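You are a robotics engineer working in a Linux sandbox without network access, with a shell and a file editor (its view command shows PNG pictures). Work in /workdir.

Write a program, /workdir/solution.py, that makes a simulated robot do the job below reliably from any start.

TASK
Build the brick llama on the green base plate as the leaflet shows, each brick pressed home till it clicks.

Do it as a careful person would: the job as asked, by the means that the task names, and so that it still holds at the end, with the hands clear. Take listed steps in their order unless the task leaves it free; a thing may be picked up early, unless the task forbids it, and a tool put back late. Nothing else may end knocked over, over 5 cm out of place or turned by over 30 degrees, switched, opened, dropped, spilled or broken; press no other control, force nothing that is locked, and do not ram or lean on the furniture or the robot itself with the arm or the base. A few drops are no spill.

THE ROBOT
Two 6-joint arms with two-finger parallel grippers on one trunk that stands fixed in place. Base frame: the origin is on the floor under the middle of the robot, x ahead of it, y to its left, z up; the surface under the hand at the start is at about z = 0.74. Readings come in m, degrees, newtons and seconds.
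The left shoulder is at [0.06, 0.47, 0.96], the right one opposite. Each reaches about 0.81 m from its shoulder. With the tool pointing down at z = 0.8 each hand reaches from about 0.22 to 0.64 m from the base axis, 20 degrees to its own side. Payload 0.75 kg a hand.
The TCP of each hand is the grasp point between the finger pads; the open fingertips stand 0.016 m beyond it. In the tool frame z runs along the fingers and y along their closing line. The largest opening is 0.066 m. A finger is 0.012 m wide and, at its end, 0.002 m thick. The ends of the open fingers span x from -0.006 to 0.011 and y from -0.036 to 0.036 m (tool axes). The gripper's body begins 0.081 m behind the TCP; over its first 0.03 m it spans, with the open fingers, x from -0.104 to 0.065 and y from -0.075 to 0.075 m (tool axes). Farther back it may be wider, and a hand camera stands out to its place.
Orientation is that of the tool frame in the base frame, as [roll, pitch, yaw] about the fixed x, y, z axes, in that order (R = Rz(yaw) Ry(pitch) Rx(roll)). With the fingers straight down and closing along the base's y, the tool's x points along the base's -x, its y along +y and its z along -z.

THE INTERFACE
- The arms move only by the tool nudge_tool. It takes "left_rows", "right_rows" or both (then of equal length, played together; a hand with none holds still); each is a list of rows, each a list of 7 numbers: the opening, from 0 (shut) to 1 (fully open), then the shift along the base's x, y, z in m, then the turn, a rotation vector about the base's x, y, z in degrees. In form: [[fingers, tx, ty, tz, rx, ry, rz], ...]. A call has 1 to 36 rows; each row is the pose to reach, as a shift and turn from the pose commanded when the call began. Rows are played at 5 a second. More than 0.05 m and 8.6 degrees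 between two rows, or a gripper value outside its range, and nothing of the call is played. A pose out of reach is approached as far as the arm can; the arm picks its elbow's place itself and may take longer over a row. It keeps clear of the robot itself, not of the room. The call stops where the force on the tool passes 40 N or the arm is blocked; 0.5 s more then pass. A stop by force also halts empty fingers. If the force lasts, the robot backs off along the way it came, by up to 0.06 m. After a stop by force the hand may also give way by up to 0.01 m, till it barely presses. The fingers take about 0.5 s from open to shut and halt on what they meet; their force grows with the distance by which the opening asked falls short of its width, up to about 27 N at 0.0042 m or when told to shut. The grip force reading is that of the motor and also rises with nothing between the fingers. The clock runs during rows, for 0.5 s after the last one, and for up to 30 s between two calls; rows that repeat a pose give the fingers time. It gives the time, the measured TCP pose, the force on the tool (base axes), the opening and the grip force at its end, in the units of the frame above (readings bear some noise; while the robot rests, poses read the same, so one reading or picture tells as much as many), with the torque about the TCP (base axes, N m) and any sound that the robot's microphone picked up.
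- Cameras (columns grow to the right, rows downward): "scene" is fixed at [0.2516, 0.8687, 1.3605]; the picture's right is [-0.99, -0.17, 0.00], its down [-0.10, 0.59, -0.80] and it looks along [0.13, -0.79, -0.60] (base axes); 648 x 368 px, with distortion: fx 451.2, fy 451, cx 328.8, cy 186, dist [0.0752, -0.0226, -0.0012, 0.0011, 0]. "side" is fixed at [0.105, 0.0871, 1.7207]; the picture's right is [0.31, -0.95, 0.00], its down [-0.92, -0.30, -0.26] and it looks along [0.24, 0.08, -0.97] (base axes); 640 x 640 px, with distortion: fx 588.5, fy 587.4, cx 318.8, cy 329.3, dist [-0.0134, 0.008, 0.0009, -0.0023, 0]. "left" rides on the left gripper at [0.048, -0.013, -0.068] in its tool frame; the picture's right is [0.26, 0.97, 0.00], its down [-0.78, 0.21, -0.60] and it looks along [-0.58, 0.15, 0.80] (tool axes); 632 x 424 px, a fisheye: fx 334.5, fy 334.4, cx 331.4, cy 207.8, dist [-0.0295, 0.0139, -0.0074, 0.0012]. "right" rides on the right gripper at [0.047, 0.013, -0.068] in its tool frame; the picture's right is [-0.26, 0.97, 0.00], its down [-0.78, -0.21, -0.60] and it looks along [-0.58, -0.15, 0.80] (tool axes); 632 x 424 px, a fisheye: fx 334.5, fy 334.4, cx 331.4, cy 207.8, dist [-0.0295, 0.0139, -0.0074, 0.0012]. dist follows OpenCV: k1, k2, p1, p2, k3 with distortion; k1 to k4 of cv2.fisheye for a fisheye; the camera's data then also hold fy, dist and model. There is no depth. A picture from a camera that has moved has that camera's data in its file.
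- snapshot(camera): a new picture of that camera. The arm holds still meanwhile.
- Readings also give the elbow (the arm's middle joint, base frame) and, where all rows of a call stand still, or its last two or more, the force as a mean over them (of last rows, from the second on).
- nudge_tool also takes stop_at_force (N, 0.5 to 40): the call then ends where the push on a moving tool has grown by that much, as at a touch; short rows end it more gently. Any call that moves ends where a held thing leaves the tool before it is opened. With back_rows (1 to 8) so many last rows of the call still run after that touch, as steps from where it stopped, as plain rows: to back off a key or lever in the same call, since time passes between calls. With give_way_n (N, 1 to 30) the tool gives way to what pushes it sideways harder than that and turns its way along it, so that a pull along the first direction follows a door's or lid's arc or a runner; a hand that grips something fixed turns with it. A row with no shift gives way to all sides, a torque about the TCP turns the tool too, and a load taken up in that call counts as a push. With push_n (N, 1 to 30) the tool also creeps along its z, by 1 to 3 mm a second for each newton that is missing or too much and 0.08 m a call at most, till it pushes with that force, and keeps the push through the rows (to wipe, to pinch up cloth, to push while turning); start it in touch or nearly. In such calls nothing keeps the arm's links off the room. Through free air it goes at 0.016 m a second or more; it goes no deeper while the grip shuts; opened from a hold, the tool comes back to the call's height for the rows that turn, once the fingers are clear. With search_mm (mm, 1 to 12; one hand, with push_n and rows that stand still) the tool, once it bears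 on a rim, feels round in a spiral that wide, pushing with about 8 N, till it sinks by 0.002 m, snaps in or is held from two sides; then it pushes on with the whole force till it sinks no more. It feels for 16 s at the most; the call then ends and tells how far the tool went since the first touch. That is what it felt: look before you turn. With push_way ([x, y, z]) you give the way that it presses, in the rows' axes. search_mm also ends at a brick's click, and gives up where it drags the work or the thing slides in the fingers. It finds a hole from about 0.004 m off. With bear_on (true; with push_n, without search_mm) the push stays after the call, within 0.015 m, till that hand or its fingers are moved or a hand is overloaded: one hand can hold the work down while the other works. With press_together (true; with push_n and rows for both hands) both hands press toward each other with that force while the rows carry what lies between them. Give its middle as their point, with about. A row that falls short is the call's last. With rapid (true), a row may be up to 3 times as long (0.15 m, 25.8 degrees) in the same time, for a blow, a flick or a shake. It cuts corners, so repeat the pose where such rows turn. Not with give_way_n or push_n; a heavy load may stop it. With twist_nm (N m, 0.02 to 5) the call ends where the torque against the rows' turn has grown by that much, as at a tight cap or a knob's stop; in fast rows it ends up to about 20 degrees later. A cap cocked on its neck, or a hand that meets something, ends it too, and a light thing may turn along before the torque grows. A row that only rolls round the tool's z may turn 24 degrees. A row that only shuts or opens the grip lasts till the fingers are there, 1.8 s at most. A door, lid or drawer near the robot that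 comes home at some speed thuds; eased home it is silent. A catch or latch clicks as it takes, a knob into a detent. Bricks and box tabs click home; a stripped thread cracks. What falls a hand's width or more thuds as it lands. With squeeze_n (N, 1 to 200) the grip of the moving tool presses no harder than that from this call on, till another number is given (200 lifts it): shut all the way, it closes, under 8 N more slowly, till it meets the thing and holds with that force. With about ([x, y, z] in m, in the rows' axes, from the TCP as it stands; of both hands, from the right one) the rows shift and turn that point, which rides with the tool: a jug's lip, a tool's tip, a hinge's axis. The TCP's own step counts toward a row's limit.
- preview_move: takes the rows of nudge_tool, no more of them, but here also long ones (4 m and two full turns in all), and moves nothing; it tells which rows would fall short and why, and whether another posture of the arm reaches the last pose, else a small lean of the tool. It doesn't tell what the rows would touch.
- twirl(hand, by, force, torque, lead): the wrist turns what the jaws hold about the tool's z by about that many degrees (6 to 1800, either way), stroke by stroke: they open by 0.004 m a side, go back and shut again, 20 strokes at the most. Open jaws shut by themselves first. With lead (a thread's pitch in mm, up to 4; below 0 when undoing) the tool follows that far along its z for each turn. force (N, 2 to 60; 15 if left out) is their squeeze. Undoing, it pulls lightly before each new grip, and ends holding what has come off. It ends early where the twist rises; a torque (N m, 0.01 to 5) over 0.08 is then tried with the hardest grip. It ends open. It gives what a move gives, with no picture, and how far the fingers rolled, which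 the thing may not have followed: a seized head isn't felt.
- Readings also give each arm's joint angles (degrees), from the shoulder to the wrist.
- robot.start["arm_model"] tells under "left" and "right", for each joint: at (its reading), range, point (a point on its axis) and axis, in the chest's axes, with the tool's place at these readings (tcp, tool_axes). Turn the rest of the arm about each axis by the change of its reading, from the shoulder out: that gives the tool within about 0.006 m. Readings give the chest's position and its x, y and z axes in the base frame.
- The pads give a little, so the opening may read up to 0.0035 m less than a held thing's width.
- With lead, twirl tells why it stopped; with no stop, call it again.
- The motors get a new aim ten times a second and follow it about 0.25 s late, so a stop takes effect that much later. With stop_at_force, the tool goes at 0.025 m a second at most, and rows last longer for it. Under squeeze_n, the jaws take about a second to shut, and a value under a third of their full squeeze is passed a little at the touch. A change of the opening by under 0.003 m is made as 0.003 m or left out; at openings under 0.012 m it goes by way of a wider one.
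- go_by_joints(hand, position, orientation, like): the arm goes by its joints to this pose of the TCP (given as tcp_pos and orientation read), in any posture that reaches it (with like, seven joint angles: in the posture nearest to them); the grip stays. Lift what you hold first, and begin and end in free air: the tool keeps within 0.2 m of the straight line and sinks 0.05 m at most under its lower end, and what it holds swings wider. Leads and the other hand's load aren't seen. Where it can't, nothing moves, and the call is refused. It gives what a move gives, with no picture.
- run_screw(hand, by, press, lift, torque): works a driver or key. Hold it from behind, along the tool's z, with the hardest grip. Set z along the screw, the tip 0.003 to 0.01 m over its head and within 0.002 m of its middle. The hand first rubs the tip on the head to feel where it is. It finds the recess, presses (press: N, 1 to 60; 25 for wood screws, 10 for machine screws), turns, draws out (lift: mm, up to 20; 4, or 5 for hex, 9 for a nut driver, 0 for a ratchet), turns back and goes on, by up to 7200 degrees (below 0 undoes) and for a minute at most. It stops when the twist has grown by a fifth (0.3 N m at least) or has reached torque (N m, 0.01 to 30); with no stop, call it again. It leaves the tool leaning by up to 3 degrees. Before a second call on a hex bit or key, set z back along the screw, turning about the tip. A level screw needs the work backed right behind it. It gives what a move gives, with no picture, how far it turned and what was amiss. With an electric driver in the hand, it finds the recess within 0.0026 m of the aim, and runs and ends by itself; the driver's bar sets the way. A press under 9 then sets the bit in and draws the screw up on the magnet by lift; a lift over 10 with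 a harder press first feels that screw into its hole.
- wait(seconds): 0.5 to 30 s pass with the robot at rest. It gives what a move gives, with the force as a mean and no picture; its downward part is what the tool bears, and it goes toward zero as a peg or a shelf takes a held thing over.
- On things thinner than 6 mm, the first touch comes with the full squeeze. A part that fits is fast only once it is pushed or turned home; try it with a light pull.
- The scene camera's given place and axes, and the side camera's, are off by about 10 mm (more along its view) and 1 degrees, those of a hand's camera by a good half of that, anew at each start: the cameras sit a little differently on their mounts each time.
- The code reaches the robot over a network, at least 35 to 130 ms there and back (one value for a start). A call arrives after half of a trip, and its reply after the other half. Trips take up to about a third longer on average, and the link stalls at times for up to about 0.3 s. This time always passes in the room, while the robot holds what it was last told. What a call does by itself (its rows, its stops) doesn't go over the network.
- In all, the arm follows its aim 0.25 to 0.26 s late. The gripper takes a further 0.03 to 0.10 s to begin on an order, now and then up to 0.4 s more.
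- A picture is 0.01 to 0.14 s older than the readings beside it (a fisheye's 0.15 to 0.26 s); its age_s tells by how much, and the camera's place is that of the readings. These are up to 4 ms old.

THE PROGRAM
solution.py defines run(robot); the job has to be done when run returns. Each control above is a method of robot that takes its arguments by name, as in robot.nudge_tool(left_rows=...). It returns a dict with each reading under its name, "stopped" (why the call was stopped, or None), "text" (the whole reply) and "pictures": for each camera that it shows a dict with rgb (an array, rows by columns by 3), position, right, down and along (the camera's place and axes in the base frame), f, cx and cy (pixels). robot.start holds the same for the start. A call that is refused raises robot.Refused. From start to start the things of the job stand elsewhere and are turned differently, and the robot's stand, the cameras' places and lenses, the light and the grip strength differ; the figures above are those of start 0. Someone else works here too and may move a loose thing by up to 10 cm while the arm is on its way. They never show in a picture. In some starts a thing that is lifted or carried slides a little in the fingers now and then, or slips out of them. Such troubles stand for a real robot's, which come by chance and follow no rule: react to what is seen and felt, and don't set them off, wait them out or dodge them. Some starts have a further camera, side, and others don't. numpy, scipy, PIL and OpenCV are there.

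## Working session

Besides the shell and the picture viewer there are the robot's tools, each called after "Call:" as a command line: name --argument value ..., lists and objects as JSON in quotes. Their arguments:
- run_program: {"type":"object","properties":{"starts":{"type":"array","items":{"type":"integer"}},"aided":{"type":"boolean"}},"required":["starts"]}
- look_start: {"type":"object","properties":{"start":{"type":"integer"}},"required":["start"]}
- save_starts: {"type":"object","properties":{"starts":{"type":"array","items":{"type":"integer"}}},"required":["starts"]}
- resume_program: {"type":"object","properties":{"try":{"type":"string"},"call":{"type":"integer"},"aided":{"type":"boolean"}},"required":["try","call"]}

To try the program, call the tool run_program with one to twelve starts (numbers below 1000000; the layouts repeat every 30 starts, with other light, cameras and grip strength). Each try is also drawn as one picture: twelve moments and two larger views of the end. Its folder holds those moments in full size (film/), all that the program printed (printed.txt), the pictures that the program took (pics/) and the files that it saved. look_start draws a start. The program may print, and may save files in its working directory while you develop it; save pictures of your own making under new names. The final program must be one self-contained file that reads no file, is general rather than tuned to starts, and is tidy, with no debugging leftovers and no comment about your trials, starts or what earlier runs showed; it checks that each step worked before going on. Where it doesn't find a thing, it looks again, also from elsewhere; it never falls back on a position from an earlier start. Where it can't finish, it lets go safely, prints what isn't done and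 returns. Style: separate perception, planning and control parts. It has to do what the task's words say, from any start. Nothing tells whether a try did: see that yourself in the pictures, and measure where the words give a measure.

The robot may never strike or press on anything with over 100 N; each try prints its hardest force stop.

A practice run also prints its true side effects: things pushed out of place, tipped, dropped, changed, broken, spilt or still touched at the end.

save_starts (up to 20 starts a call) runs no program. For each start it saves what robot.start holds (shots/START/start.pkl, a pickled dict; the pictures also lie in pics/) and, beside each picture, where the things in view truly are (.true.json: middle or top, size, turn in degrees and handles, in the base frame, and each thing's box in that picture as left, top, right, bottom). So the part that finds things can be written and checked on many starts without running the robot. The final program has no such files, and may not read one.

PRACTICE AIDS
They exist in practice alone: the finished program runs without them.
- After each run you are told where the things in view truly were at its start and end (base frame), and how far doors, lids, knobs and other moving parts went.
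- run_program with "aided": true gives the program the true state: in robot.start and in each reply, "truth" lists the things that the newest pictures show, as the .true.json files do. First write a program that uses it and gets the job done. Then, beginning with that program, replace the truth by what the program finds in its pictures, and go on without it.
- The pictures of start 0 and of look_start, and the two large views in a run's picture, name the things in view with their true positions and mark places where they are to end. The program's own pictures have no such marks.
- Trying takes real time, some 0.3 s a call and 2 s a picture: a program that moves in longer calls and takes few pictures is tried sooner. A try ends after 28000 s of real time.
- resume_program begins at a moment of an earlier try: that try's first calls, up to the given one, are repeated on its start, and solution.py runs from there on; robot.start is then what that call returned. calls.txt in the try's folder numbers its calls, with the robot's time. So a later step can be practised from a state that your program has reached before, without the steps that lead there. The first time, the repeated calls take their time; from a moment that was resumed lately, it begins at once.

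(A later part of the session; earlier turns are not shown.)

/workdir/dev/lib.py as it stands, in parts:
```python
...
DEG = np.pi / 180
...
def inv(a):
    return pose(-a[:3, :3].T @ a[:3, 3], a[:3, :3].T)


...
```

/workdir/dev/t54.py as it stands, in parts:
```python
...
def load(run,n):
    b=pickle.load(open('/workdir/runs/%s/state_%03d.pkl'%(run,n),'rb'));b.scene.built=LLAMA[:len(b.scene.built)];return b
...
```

View /workdir/v/b.png

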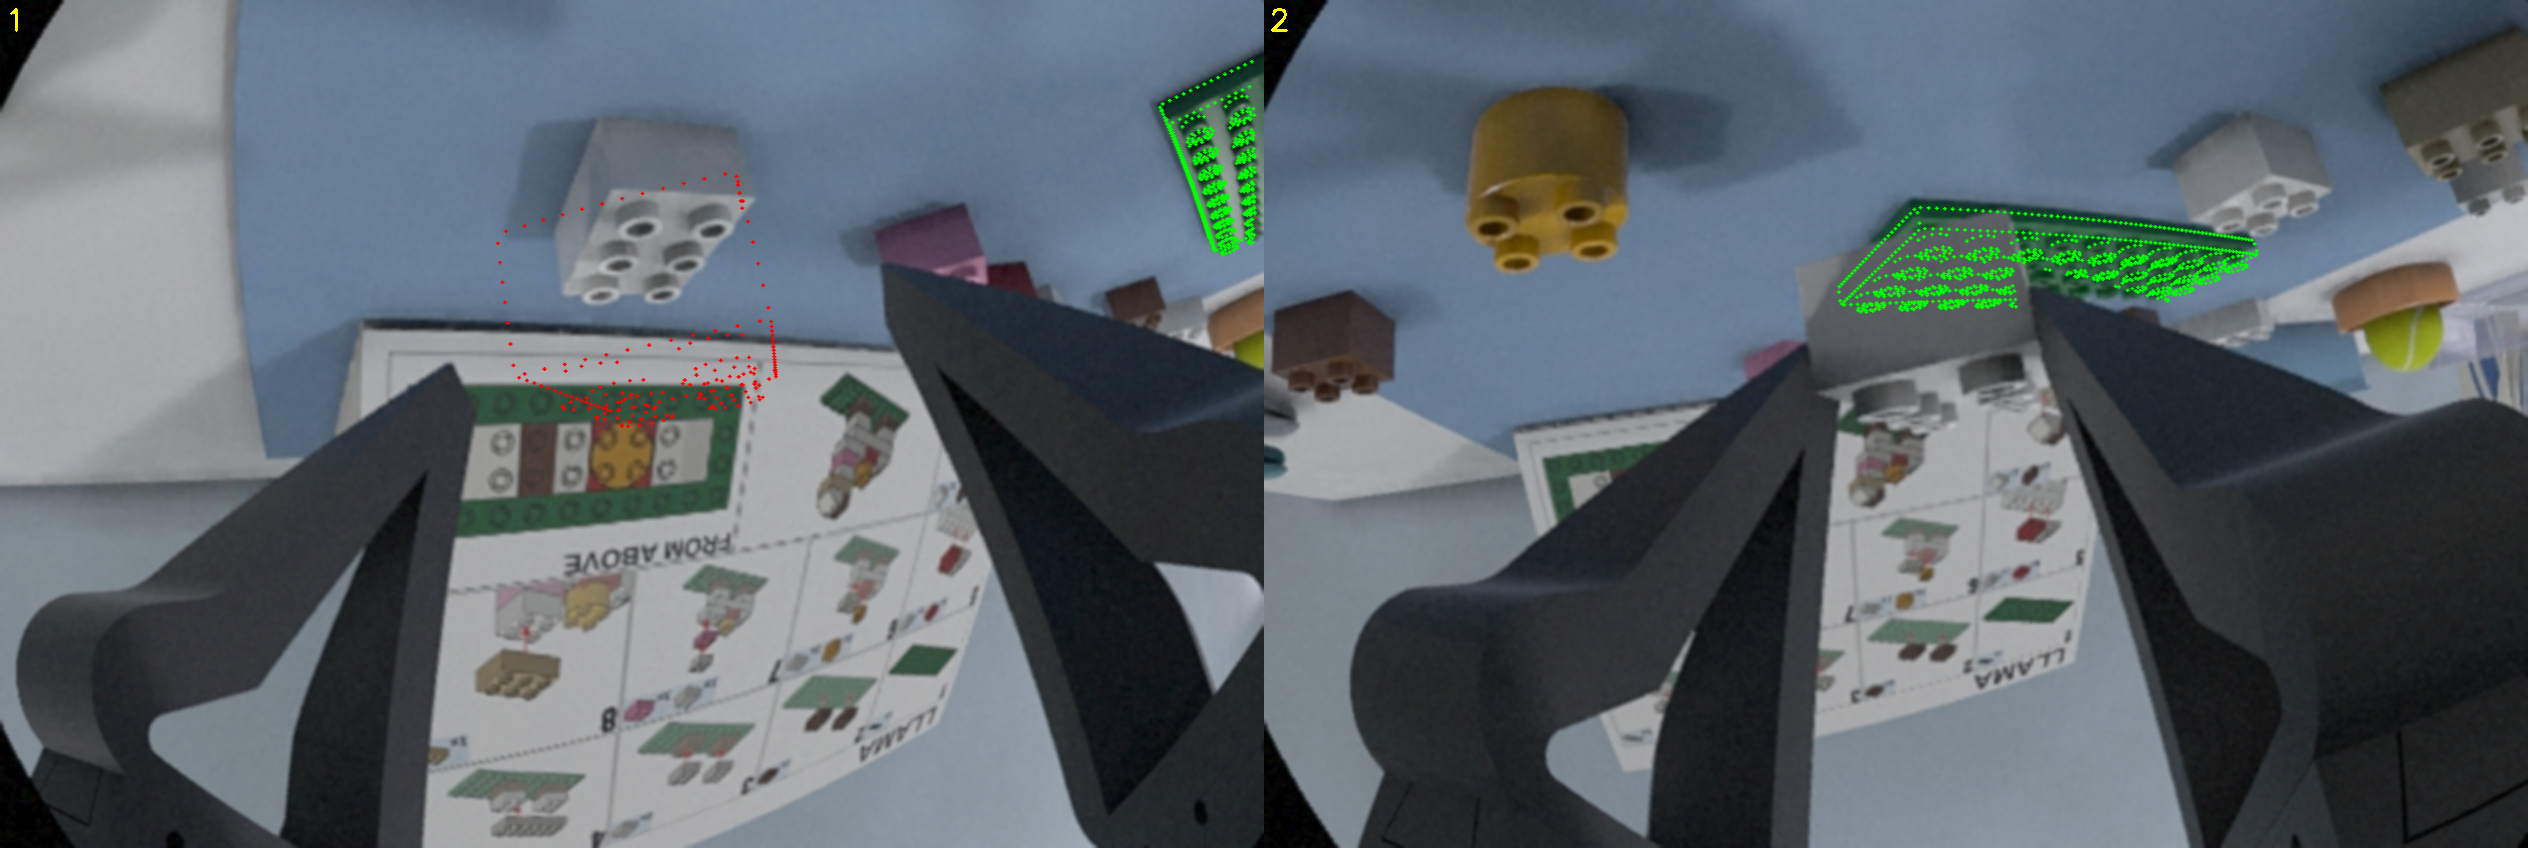

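View /workdir/v/a.png

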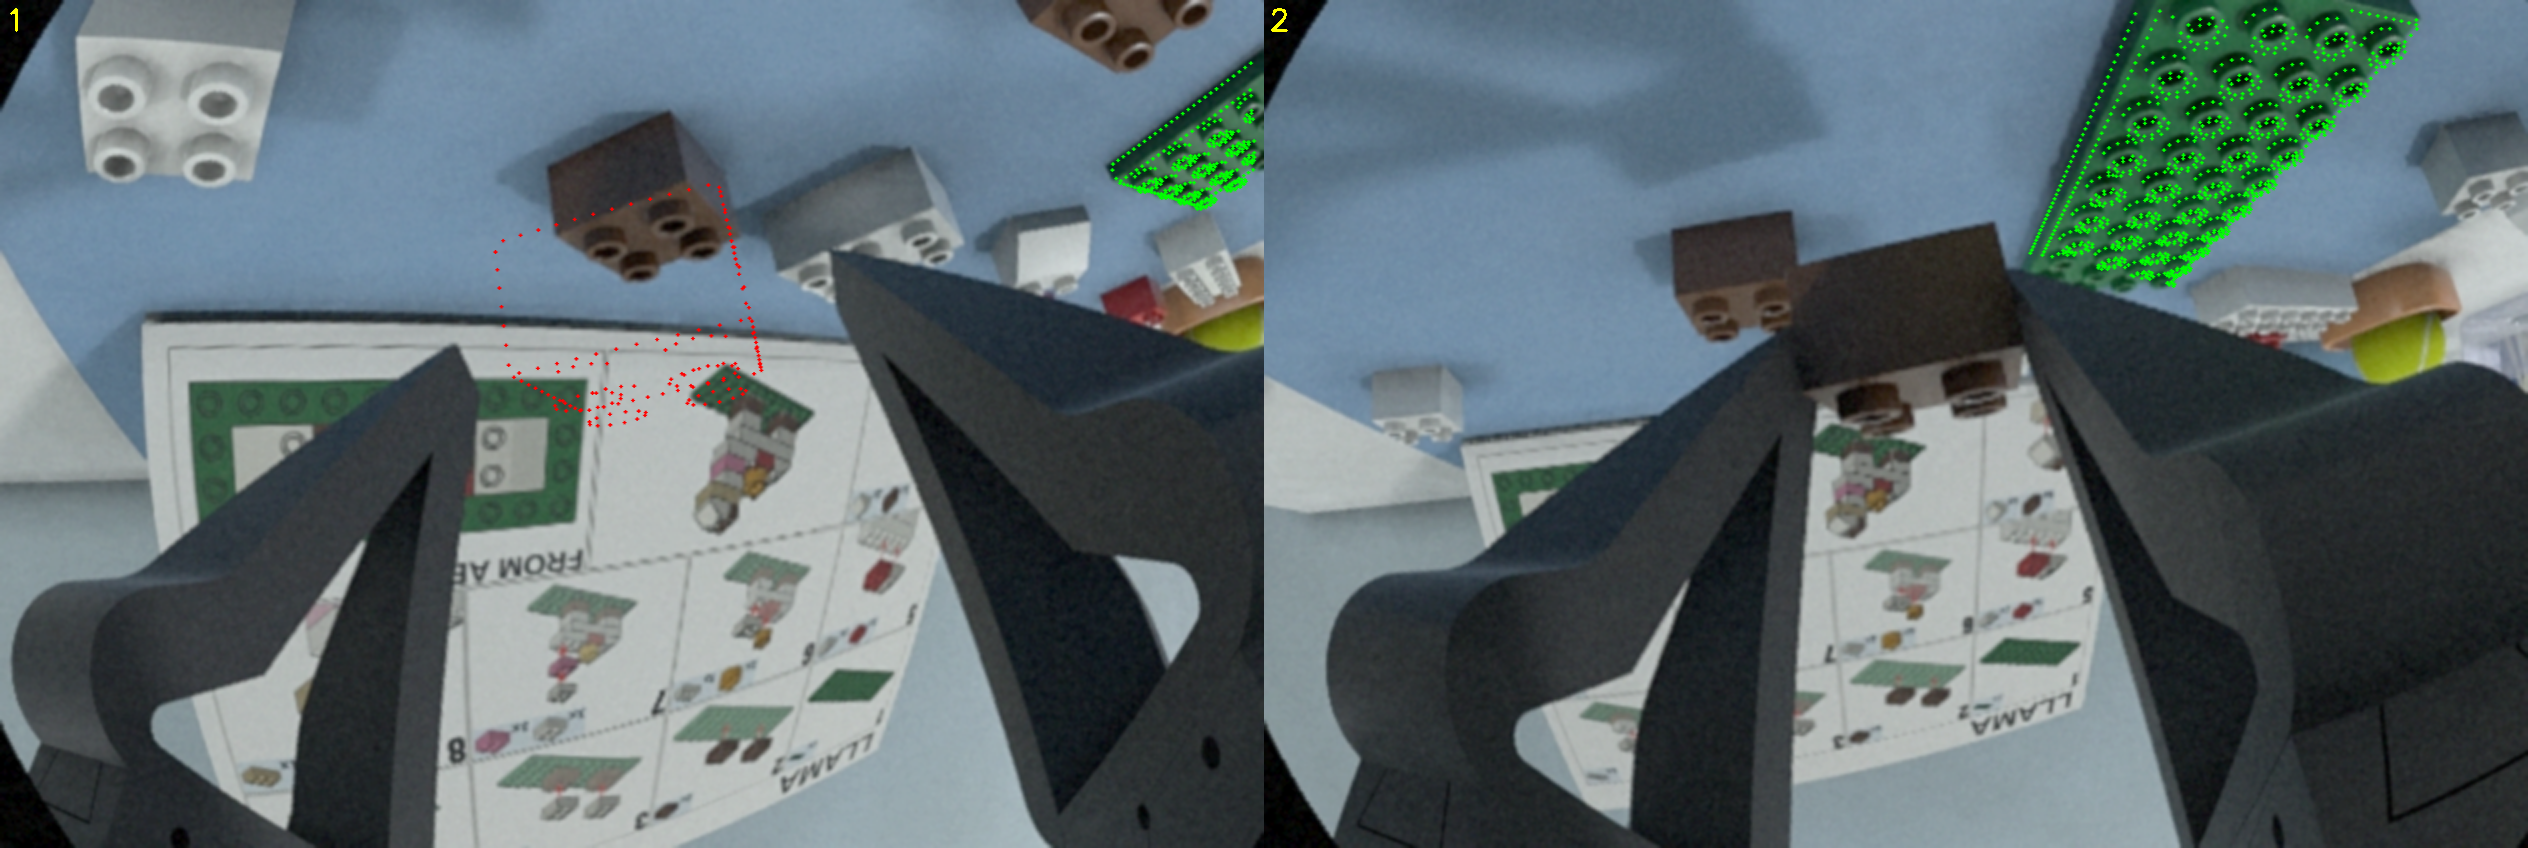

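```bash
cd /workdir && cat src/h_arm.py && cat src/a_geometry.py
```

```text
# =============================================================================
# Control
# =============================================================================

class Mishap(Exception):
    """Something did not go as planned; the scene has to be looked at again."""


class Ear:
    """Counts the clicks that the robot hears, and by them and the pops how many of the bricks are fast."""

    def __init__(self):
        self.clicks = self.fast = 0

    def listen(self, reply):
        heard = " ".join(re.findall("heard: (.*)", reply["text"]))
        self.clicks += heard.count("click")
        self.fast += heard.count("click") - heard.count("pop")


def sag(angles):
    """How far the arm's weight pulls each joint beyond its motor's aim."""
    upper, fore = np.cos(angles[1]), np.cos(angles[1] + angles[2])
    return np.array([0, 0.96 * upper + 0.87 * fore, 0.3 * fore, 0, 0, 0]) * DEG


def slop(angles):
    """How far friction keeps each joint behind while it turns."""
    return np.array([0.12, 0.32, 0.34, 0.14, 0.12, 0.16]) * DEG + sag(angles) * [0, 0.58, 0, 0, 0, 0]


class Arm:
    """One arm with its camera. It moves to true poses in spite of its joints' sag, slop and offsets."""

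    STILL = np.array([0.02, 0.03, 0.03, 0.08, 0.05, 0.1]) * DEG
    RUN_IN = np.array([0.5, 0.7, 0.7, 1.0, 1.0, 1.0]) * DEG
    DEAD_ZONE = np.array([0, 0.8, 0.2, 0, 0, 0]) * DEG
    STIFFNESS = np.array([5.3, 4.3, 9.0, 2.0, 2.0, 2.0]) / DEG

    def __init__(self, robot, side, ear):
        self.robot, self.side, self.ear = robot, side, ear
        self.kinematics = Kinematics(robot.start, side)
        self.read(robot.start)
        self.first_picture = robot.start["pictures"][side]
        self.nominal = inv(self.kinematics.tool(self.angles)) @ camera_pose(self.first_picture)
        self.eye = Eye(self.kinematics, self.nominal)
        self.aim = self.angles - 0.75 * sag(self.angles)
        self.landings = 0
        self.opening = FULL_GAP

    def read(self, reply):
        turn = Rotation.from_euler("xyz", reply[f"{self.side}_orientation"], degrees=True).as_matrix()
        self.angles = self.kinematics.angles(pose(reply[f"{self.side}_tcp_pos"], turn))
        self.gap = reply[f"{self.side}_finger_gap"]
        self.force = np.array(reply[f"{self.side}_ft_force"])
        self.reply = reply

    def call(self, control, **arguments):
        reply = control(**arguments)
        self.ear.listen(reply)
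        return reply

    @property
    def tool(self):
        return self.eye.tool(self.angles)

    def snapshot(self):
        return self.call(self.robot.snapshot, camera=self.side)["pictures"][self.side]

    def picture(self, data, angles, gap):
        tool = self.eye.tool(angles)
        return Picture(data, self.eye.camera(angles), [solid @ inv(tool) for solid in finger_solids(gap)])

    def look(self):
        return self.picture(self.snapshot(), self.angles, self.gap)

    def foresee(self, tool):
        """A stand-in for a picture from that tool pose, which tells what would be in sight."""
        return self.picture(self.first_picture, self.kinematics.angles(tool) - self.eye.offsets, self.gap)

    def play(self, aims):
        """Sends the motors' aims through these joint angles."""
        before = previous = self.kinematics.tool(self.aim)
        poses = []
        for a, b in zip([self.aim, *aims], aims):
            goal = self.kinematics.tool(b)
            count = strides(previous, goal, 0.045, 8 * DEG)
            poses += [self.kinematics.tool(a + (b - a) * (k + 1) / count) for k in range(count)]
            previous = goal
        for first in range(0, len(poses), 36):
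            batch = poses[first:first + 36]
            self.send([[self.opening / FULL_GAP, *(p - before)[:3, 3], *rotvec(p[:3, :3] @ before[:3, :3].T) / DEG]
                       for p in batch], batch[-1])
            before = batch[-1]
        self.aim = aims[-1]

    def send(self, rows, goal):
        """Plays rows that end at the goal. If the arm stops or falls short, its aim is taken from its readings."""
        try:
            self.read(self.call(self.robot.nudge_tool, **{f"{self.side}_rows": rows}))
        except self.robot.Refused as refusal:
            trouble = str(refusal)
        else:
            trouble = self.reply["stopped"]
            if "out of reach" in self.reply["text"]:
                self.landings = 0
                if strides(goal, self.kinematics.tool(self.angles - sag(self.angles)), 15 * MM, 3 * DEG) > 1:
                    trouble = trouble or "the pose is out of reach"
        if trouble:
            self.aim, self.landings = self.angles - 0.5 * sag(self.angles), 0
            raise Mishap(f"the {self.side} arm did not get there: {trouble}")

    def lead(self, path):
        """Motor aims for a path of true joint angles: each joint is led by its slop, taken up before it turns."""
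        aims, here = [], self.angles
        side = np.clip((self.aim + sag(here) - here) / slop(here), -1, 1)
        for goal in np.array(path) - self.eye.offsets:
            moves = abs(goal - here) > self.STILL
            new_side = np.where(moves, np.sign(goal - here), side)
            if (abs(new_side - side) > 1)[1:3].any():
                aims.append(here - sag(here) + new_side * slop(here))
            here, side = np.where(moves, goal, here), new_side
            aims.append(here - sag(here) + side * slop(here))
        return aims

    def follow(self, path, ease=(0.45, 0.15, 0, 0)):
        """Moves through true joint angles, slowing toward the last."""
        before = path[-2] if len(path) > 1 else self.angles + self.eye.offsets
        self.play(self.lead([*path[:-1], *(path[-1] + share * (before - path[-1]) for share in ease)]))

    def straight(self, goal, stride=0.015):
        self.follow(self.kinematics.line(self.tool, goal, stride))

    def land(self, goal, origin, touching=False):
        """Comes to the goal from the shift origin, with a slight turn that keeps every joint sliding to the end.

        In free air, what is left to go then tells where the motors truly aim.
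        """
        angles = self.kinematics.angles(goal)
        turns = grid(*[np.array([-1.2, -0.7, -0.35, 0.35, 0.7, 1.2]) * DEG] * 3)
        runs = np.c_[np.tile(-origin, (len(turns), 1)), turns] @ np.linalg.inv(self.kinematics.jacobian(angles)).T
        unfit = (np.log(abs(runs) / self.RUN_IN + 1e-9) ** 2).sum(1) + 100 * (runs[:, 1] < 0)
        run = runs[unfit.argmin()]
        path = self.kinematics.line(self.tool, self.kinematics.tool(angles - run), 0.012)
        self.follow([*path, path[-1], angles], (1, 0.9, 0.7, 0.45, 0.2, 0, 0))
        if not touching:
            self.landings += 1
            gain = max(1 / self.landings, 0.4)
            self.aim = self.aim + gain * np.clip(self.angles + self.eye.offsets - angles, -gain * 2 * DEG, gain * 2 * DEG)

    def grip(self, opening, rows=3):
        self.opening = min(opening, FULL_GAP)
        self.play([self.aim] * rows)

    def press(self, force, point, rows=5):
        """Winds each joint up by just what makes the tool bear with that force on that point."""
        wrench = np.r_[force, np.cross(point - self.tool[:3, 3], force)]
        torques = wrench @ self.kinematics.jacobian(self.angles + self.eye.offsets)
        aim = self.angles - sag(self.angles) + torques / self.STIFFNESS + self.DEAD_ZONE * np.sign(torques)
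        with suppress(Mishap):
            self.play([*np.linspace(self.aim, aim, rows + 1)[1:], aim, aim])

    def relax(self):
        """Takes all the wind-up out of the joints, without moving them."""
        aim = self.angles - sag(self.angles)
        self.play([*np.linspace(self.aim, aim, 3)[1:], aim])
"""Builds the brick llama of the leaflet on the green base plate.

The file has five parts: geometry, the kit, perception, planning and control.
Poses are 4x4 matrices; lengths are in metres and angles in radians.
"""
import copy
import re
from collections import Counter
from contextlib import suppress
from dataclasses import dataclass, field, replace
from functools import lru_cache
from itertools import chain, islice

import cv2
import numpy as np
from scipy.optimize import least_squares
from scipy.spatial import ConvexHull, KDTree
from scipy.spatial.transform import Rotation

# =============================================================================
# Geometry
# =============================================================================

MM = 0.001
DEG = np.pi / 180
UP = np.array([0.0, 0.0, 1.0])


def rot(vector):
    return cv2.Rodrigues(np.asarray(vector, float))[0]


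def rotvec(matrix):
    return Rotation.from_matrix(matrix[:3, :3]).as_rotvec()


def pose(position=(0, 0, 0), turn=(0, 0, 0)):
    """A pose from a position and a rotation vector or matrix."""
    result = np.eye(4)
    result[:3, :3] = turn if np.ndim(turn) == 2 else rot(turn)
    result[:3, 3] = position
    return result


def flat_pose(x, y, z, yaw):
    return pose((x, y, z), (0, 0, yaw))


def flat_poses(rows):
    """A stack of poses from rows of x, y, z and yaw."""
    result = np.tile(np.eye(4), (len(rows), 1, 1))
    result[:, :3, :3] = Rotation.from_rotvec(rows[:, 3:] * UP).as_matrix()
    result[:, :3, 3] = rows[:, :3]
    return result


def inv(a):
    return pose(-a[:3, :3].T @ a[:3, 3], a[:3, :3].T)


def apply(a, points):
    """Points moved by a pose, or by each of a stack of poses."""
    moved = np.asarray(points) @ np.swapaxes(a[..., :3, :3], -1, -2)
    return moved + (a[:3, 3] if a.ndim == 2 else a[:, None, :3, 3])


def shifted(a, shift):
    return pose(a[:3, 3] + shift, a[:3, :3])


def raised(a, height):
    return shifted(a, height * UP)


def difference(a, b):
    """Shift and turn, in the axes of a, that lead from a to b."""
    step = inv(a) @ b
    return np.r_[step[:3, 3], rotvec(step)]


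def near(a, b, shift, turn):
    return norm(difference(a, b) / np.repeat([shift, turn], 3)) < 1


def between(a, b, share):
    turn = rot(share * rotvec(b[:3, :3] @ a[:3, :3].T))
    return pose(a[:3, 3] + share * (b[:3, 3] - a[:3, 3]), turn @ a[:3, :3])


def strides(a, b, shift, turn=7 * DEG):
    """How many steps of at most this shift and turn lead from one pose to another."""
    step = difference(a, b)
    return int(max(norm(step[:3]) / shift, norm(step[3:]) / turn)) + 1


def yaw_of(a):
    return np.arctan2(a[1, 0], a[0, 0])


def tilt_of(a):
    return np.arccos(np.clip(a[2, 2], -1, 1))


def wrap(angle):
    return (angle + np.pi) % (2 * np.pi) - np.pi


def norm(vectors):
    return np.linalg.norm(vectors, axis=-1)


def unit(vectors):
    return vectors / (norm(vectors)[..., None] + 1e-12)


def grid(*axes):
    return np.stack(np.meshgrid(*axes, indexing="ij"), -1).reshape(-1, len(axes))


def hull_planes(corners):
    """The faces of a convex solid as rows (normal, offset), negative inside."""
    return np.unique(ConvexHull(corners).equations.round(7), axis=0)


def outside(points, planes):
    """About how far points lie outside a convex solid; negative inside."""
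    return (points @ planes[:, :3].T + planes[:, 3]).max(-1)


def tool_axes(heading, lean):
    """The tool with its fingers down, leaning their tips toward the heading."""
    return rot((0, 0, heading)) @ rot((0, -lean, 0)) @ np.diag([-1.0, 1.0, -1.0])


class Kinematics:
    """An arm as waist, shoulder, elbow and a roll-pitch-roll wrist."""

    FLANGE = np.array([[0.0, 0.0, 1.0], [0.0, 1.0, 0.0], [-1.0, 0.0, 0.0]])

    def __init__(self, start, side):
        model = start["arm_model"][side]
        chest = pose(start["chest position"], np.array(start["chest axes"]).T)
        real = [i for i, (low, high) in enumerate(model["range"]) if high > low]
        points = apply(chest, model["point"])[real]
        tool = chest @ pose(model["tcp"], rotvec(np.array(model["tool_axes"]).T))
        self.shoulder = points[1]
        self.upper = norm(points[2] - points[1])
        self.fore = norm(points[4] - points[2])
        self.hand = norm(tool[:3, 3] - points[4])
        angles = self.angles(tool)
        axes = (np.array(model["axis"]) @ chest[:3, :3].T)[real]
        signs = np.sign((self.jacobian(angles)[3:].T * axes).sum(1))
        room = (np.array(model["range"]) - np.array(model["at"])[:, None])[real] * DEG
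        self.limits = np.sort(angles[:, None] + signs[:, None] * room, axis=1)

    def wrist(self, tool):
        return tool[..., :3, 3] - self.hand * tool[..., :3, 2]

    def elbow(self, angles):
        return self.shoulder + self.upper * (rot((0, 0, angles[0])) @ rot((0, angles[1], 0)))[:, 0]

    def slack(self, tool):
        """How much farther the arm could stretch before it is nearly straight or the shoulder is at its stop."""
        to = self.wrist(tool) - self.shoulder
        out, up = norm(to[..., :2]), to[..., 2]
        lowest = 0.9 * DEG - self.limits[1, 1]
        at_stop = self.fore - np.hypot(out - self.upper * np.cos(lowest), up - self.upper * np.sin(lowest))
        straight = self.upper + self.fore - 8 * MM - norm(to)
        return np.minimum(straight, np.where((up < out * np.tan(lowest)) & (out > self.upper), at_stop, np.inf))

    def angles(self, tool):
        to = self.wrist(tool) - self.shoulder
        a, b = self.upper, self.fore
        bend = np.arccos(np.clip((to @ to - a * a - b * b) / (2 * a * b), -1, 1))
        waist = np.arctan2(to[1], to[0])
        lift = -np.arctan2(to[2], np.hypot(to[0], to[1])) - np.arctan2(b * np.sin(bend), a + b * np.cos(bend))
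        w = (rot((0, 0, waist)) @ rot((0, lift + bend, 0))).T @ tool[:3, :3] @ self.FLANGE.T
        return np.array([waist, lift, bend, np.arctan2(w[1, 0], -w[2, 0]),
                         np.arccos(np.clip(w[0, 0], -1, 1)), np.arctan2(w[0, 1], w[0, 2])])

    def tool(self, angles):
        upper = rot((0, 0, angles[0])) @ rot((0, angles[1], 0))
        fore = upper @ rot((0, angles[2], 0))
        hand = fore @ rot((angles[3], 0, 0)) @ rot((0, angles[4], 0)) @ rot((angles[5], 0, 0))
        place = self.shoulder + self.upper * upper[:, 0] + self.fore * fore[:, 0] + self.hand * hand[:, 0]
        return pose(place, hand @ self.FLANGE)

    def jacobian(self, angles):
        here = self.tool(angles)
        columns = [self.tool(angles + 1e-5 * step) for step in np.eye(6)]
        return np.array([np.r_[(c - here)[:3, 3], rotvec(c[:3, :3] @ here[:3, :3].T)] for c in columns]).T / 1e-5

    def line(self, start, goal, stride=0.03):
        """Joint angles along a straight line between two tool poses."""
        count = strides(start, goal, stride)
        return np.array([self.angles(between(start, goal, (k + 1) / count)) for k in range(count)])

    def arc(self, start, goal, stride=0.035):
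        """Joint angles in even steps from one set to another."""
        stations = [self.tool(angles) for angles in np.linspace(start, goal, 7)]
        count = sum(strides(a, b, stride / 6, 1.2 * DEG) for a, b in zip(stations, stations[1:])) // 6
        return np.linspace(start, goal, max(count, int(abs(goal - start).max() / (10 * DEG)) + 1) + 1)[1:]

    def reaches(self, tool, slack):
        if self.slack(tool) < slack:
            return False
        angles = self.angles(tool)
        margin = np.minimum(angles - self.limits[:, 0], self.limits[:, 1] - angles)
        return margin[1] > 0.7 * DEG and margin[[0, 2, 3, 4, 5]].min() > 7 * DEG and angles[4] > 8 * DEG
```

```bash
cd /workdir/dev && cat > t60.py <<'E'
from dev import *
for run in sys.argv[1:]:
    L=pickle.load(open('/workdir/runs/%s/log.pkl'%run,'rb'))
    i0=[i for i,e in enumerate(L) if e['kind']=='pic' and e['n']==1][0];i1=[i for i,e in enumerate(L) if e['kind']=='pic' and e['n']==2][0]
    for e in L[i0-1:i1+1]:
        if e['kind']=='pic':
            st=e['state'];print('pic',e['n'],(e['tool'][:3,3]*1e3).round(1),st[2] and (inv(np.eye(4))@st[2][1])[:3,3]*1e3)
        else: print(e['side'],len(e['aims']),(e['tool'][:3,3]*1e3).round(1),'aim',(e['aims'][-1]/DEG).round(1),'a',(e['a']/DEG).round(1),'F',e['F'],'gap',e['gap'],e.get('land'))
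E
python3 t60.py 045_start144 045_start147
```

```text
right 25 [589.6 -31.2 816.7] aim [ 38.9 -24.7  47.    3.1  26.1  -6.8] a [ 38.7 -24.1  47.4   4.2  26.6  -7.9] F [-7.2, -6.4, 0.9] gap 0.0661 None
pic 1 [589.6 -31.2 816.7] None
right 12 [619.7  -7.  772.5] aim [ 39.  -11.7  32.9   2.5  20.9  -5.9] a [ 38.9 -11.2  33.    2.9  21.9  -6.3] F [-4.6, -3.1, 2.8] gap 0.06 (False, array([-0.41, -0.35, -0.75]))
right 5 [620.   -6.  773.3] aim [ 39.  -11.7  32.7   2.6  21.2  -6. ] a [ 39.  -11.2  33.1   2.2  21.4  -5.6] F [-6.4, -6.1, 2.4] gap 0.0307 None
right 7 [618.8  -6.1 810.4] aim [ 39.  -18.9  34.7   1.8  24.7  -5.1] a [ 39.  -15.7  34.6   2.5  24.9  -5.7] F [11.9, 8.8, -3.4] gap 0.0307 None
right 21 [399.4  83.9 813.1] aim [ 65.9 -28.7  59.6 -59.9  31.9  79.8] a [ 65.8 -28.4  60.1 -59.7  32.1  79.6] F [-2.9, -6.3, 2.7] gap 0.0307 None
pic 2 [399.4  83.9 813.1] [11.99  0.   27.  ]
right 24 [591.9 -64.7 814.5] aim [ 34.  -28.5  54.5  17.6  23.7 -22.9] a [ 33.8 -27.9  55.   17.5  24.5 -22.8] F [-6.8, -4.5, 1.6] gap 0.057 None
pic 1 [591.9 -64.7 814.5] None
right 12 [620.9 -40.5 769.8] aim [ 34.1 -15.4  38.1  18.5  24.8 -23.1] a [ 33.8 -14.8  38.6  19.   25.9 -23.9] F [-8.7, -5.4, 2.9] gap 0.051 (False, array([-1.17, -2.21, -2.96]))
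right 12 [621.5 -38.4 770.9] aim [ 34.1 -15.4  38.1  18.5  24.8 -23.1] a [ 33.9 -14.7  38.4  19.   25.4 -23.6] F [-8.5, -6.3, 3.1] gap 0.051 (False, array([-0.5 , -0.13, -1.89]))
right 5 [622.  -38.  770.9] aim [ 34.1 -15.3  38.   18.6  25.  -23.2] a [ 33.9 -14.6  38.1  19.   25.4 -23.6] F [-10.0, -5.7, 2.1] gap 0.031 None
right 7 [622.8 -37.2 812.4] aim [ 34.  -22.1  39.2  16.9  28.9 -21.3] a [ 34.  -19.   38.8  16.5  28.9 -20.8] F [10.1, 6.4, -3.7] gap 0.031 None
right 21 [432.9  11.4 812.3] aim [ 56.6 -36.8  74.5 -56.3  24.6  75.5] a [ 56.8 -36.4  74.  -56.5  25.5  75.9] F [-0.3, -0.4, 2.9] gap 0.031 None
pic 2 [432.9  11.4 812.3] [11.44  0.   24.4 ]
```

```bash
cd /workdir && grep -h -B1 -A1 "gap after skew" runs/*/notes.txt | grep -v "^--" | grep -v "^  #" | cut -c1-120 | tail -60; echo; grep -h -A1 -E "lean (-?4[0-9]|5[0-9]|-?35) skew 0" runs/04*/notes.txt | grep -v "^--" | cut -c1-110 | head -50
```

```text
c45 t166 r226 left white slope stage lean -40 skew 30 [514. 253.] -> [530. 210.] head -180
    gap after skew 31.0
    held #5 q0.58 moved 0.3 7.5 1.0 -0.4 2.2 0.2
c59 t208 r268 left white slope stage lean 40 skew 30 [538. 208.] -> [530. 210.] head 0
    gap after skew 31.1
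    held #8 q0.34 moved 6.4 0.7 0.8 1.3 0.1 1.9
c71 t243 r308 left white 2x6 stage lean -40 skew 42 [305. 161.] -> [305. 180.] head -90
    gap after skew 30.6
sweep c81 missing [] True
c97 t333 r399 left brown 1x2 stage lean 40 skew 42 [465. 195.] -> [440. 210.] head 0
    gap after skew 14.6
    held #17 q0.59 moved -1.8 -0.2 1.4 -0.5 -0.1 -0.3
c110 t373 r437 right beige 2x3 stage lean -40 skew 42 [406. -85.] -> [395. -90.] head -120
    gap after skew 31.0
    held #20 q0.28 moved 1.8 0.2 2.3 -1.1 -0.7 -1.0
c154 t381 r622 left white 2x6 stage lean 30 skew 42 [638. 148.] -> [440.  15.] head -90
    gap after skew 31.5
    held #35 q0.27 moved 0.2 0.1 -0.3 -0.0 -0.9 -1.6
c32 t94 r278 right white 2x3 stage lean 48 skew 30 [631.   0.] -> [410.  90.] head 30
    gap after skew 30.7
    held #2 q0.54 moved 11.7 0.8 0.7 -0.8 -0.3 1.0
c32 t104 r270 right brown 2x2 stage lean 44 skew 15 [628. -29.] -> [440.  15.] head 30
    gap after skew 31.0
    held #2 q0.61 moved 9.4 0.5 1.4 0.8 -1.4 -0.4

c32 t102 r168 left white slope stage lean 40 skew 0 [523.   5.] -> [530. -15.] head -60
    held #2 q0.40 moved 0.1 -2.8 -0.3 0.2 1.4 0.4
c83 t284 r344 right white 2x2 stage lean 52 skew 0 [473. -51.] -> [ 485. -120.] head 30
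    held #14 q0.58 moved -2.8 -0.2 -1.9 -0.5 -7.1 -0.1
c149 t492 r259 left white 2x6 stage lean -40 skew 0 [240. 115.] -> [305. 180.] head -136
sweep c151 missing ['white 2x6'] True
c149 t493 r48 left white 2x6 stage lean -40 skew 0 [244. 117.] -> [ 365. -165.] head -76
c151 t513 r73 left white 2x6 stage lean -24 skew 0 [339. 189.] -> [530. 152.] head -91
c159 t597 r178 left white 2x6 stage lean -40 skew 0 [237. 128.] -> [305. 180.] head -133
c161 t618 r201 left white 2x6 stage lean -40 skew 0 [319. 190.] -> [335. 180.] head -109
c163 t637 r226 left white 2x6 stage lean -40 skew 0 [340. 188.] -> [335. 195.] head -121
c173 t691 r277 right white 2x6 stage lean -40 skew 0 [251.  93.] -> [ 380. -150.] head 99
The run was aborted 0
c179 t420 r758 left white 2x3 stage lean 44 skew 0 [581.   5.] -> [425. 255.] head -60
c190 t451 r788 left white 2x3 step 7 lean 0 skew 0 [425. 255.] -> [426. 142.] head -1
c86 t265 r536 right PLATE step 0 lean 40 skew 0 [574. -91.] -> [426. 134.] head 45
c99 t296 r567 left brown 2x2 step 1 lean 8 skew 0 [545. 135.] -> [382. 179.] head -46
c155 t368 r656 left white slope stage lean -40 skew 0 [513. 253.] -> [545. 210.] head -180
c165 t391 r679 left white slope step 6 lean 8 skew 0 [545. 210.] -> [436.  22.] head -81
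c245 t570 r872 left pink 2x2 stage lean 44 skew 0 [583.  35.] -> [515. 135.] head -90
c255 t596 r895 left pink 2x2 step 9 lean 0 skew 0 [515. 135.] -> [424. 100.] head -81
c356 t809 r1074 right white slope stage lean 35 skew 0 [526.   4.] -> [320.   0.] head 90
c367 t838 r1098 left white slope step 13 lean 0 skew 0 [320.   0.] -> [421. 115.] head -81
c347 t746 r1044 left white slope stage lean -35 skew 0 [471. 206.] -> [305. 210.] head 60
c358 t777 r1064 left white slope step 13 lean 0 skew 0 [305. 210.] -> [410. 156.] head -62
c32 t101 r395 left white 2x2 stage lean 35 skew 0 [557.  50.] -> [350.  30.] head -90
c44 t162 r434 right brown 2x2 stage lean 16 skew 0 [ 576. -138.] -> [380. -30.] head 30
c75 t236 r507 left brown 2x2 stage lean 40 skew 0 [538. -13.] -> [335. 255.] head -60
c85 t262 r539 left brown 2x2 step 1 lean 8 skew 0 [335. 255.] -> [446.  55.] head -90
c209 t449 r728 left white 2x3 stage lean 35 skew 0 [591.  46.] -> [575. 225.] head -30
c219 t471 r751 left white 2x3 step 7 lean 8 skew 0 [575. 225.] -> [437.  84.] head -91
c66 t193 r433 right brown 2x2 stage lean 35 skew 0 [591. -54.] -> [365. 120.] head 60
    held #11 q0.67 moved 1.2 0.5 1.9 -0.0 -0.0 -0.0
c227 t516 r780 right pink 2x2 stage lean 35 skew 0 [533.  12.] -> [335. 120.] head 60
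c238 t546 r806 left pink 2x2 step 9 lean 0 skew 0 [335. 120.] -> [435.  89.] head -31
c32 t91 r328 right yellow round stage lean 35 skew 0 [574. -30.] -> [350. -45.] head -15
Mishap: the yellow round is not in the fingers.
c222 t491 r775 left yellow round stage lean 44 skew 0 [624.  52.] -> [410.  15.] head 0
c232 t514 r799 left yellow round step 8 lean 8 skew 0 [410.  15.] -> [559. 195.] head -5
c270 t622 r913 right white 2x2 stage lean 40 skew 0 [592. -27.] -> [380.  15.] head 30
c282 t655 r937 left white 2x2 step 10 lean 0 skew 0 [380.  15.] -> [492. 153.] head -19
c259 t597 r693 left white 2x2 stage lean 44 skew 0 [586.  33.] -> [455.  75.] head -60
c269 t624 r714 left white 2x2 step 10 lean 0 skew 0 [455.  75.] -> [512. 230.] head 13
c278 t643 r749 right white 2x2 stage lean 48 skew 0 [623. -17.] -> [350. -15.] head 90
c289 t672 r771 left white 2x2 step 10 lean 0 skew 0 [350. -15.] -> [448. 139.] head -33
c32 t100 r278 right yellow round stage lean 35 skew 0 [613. -50.] -> [320. 150.] head 90
c44 t162 r314 left white slope stage lean 8 skew 0 [534. 130.] -> [515. 240.] head -120
c44 t167 r308 left white 2x3 stage lean 44 skew 0 [617.  38.] -> [350. 180.] head -60
    held #4 q0.67 moved -2.0 -0.0 0.9 0.1 0.1 -0.2
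```

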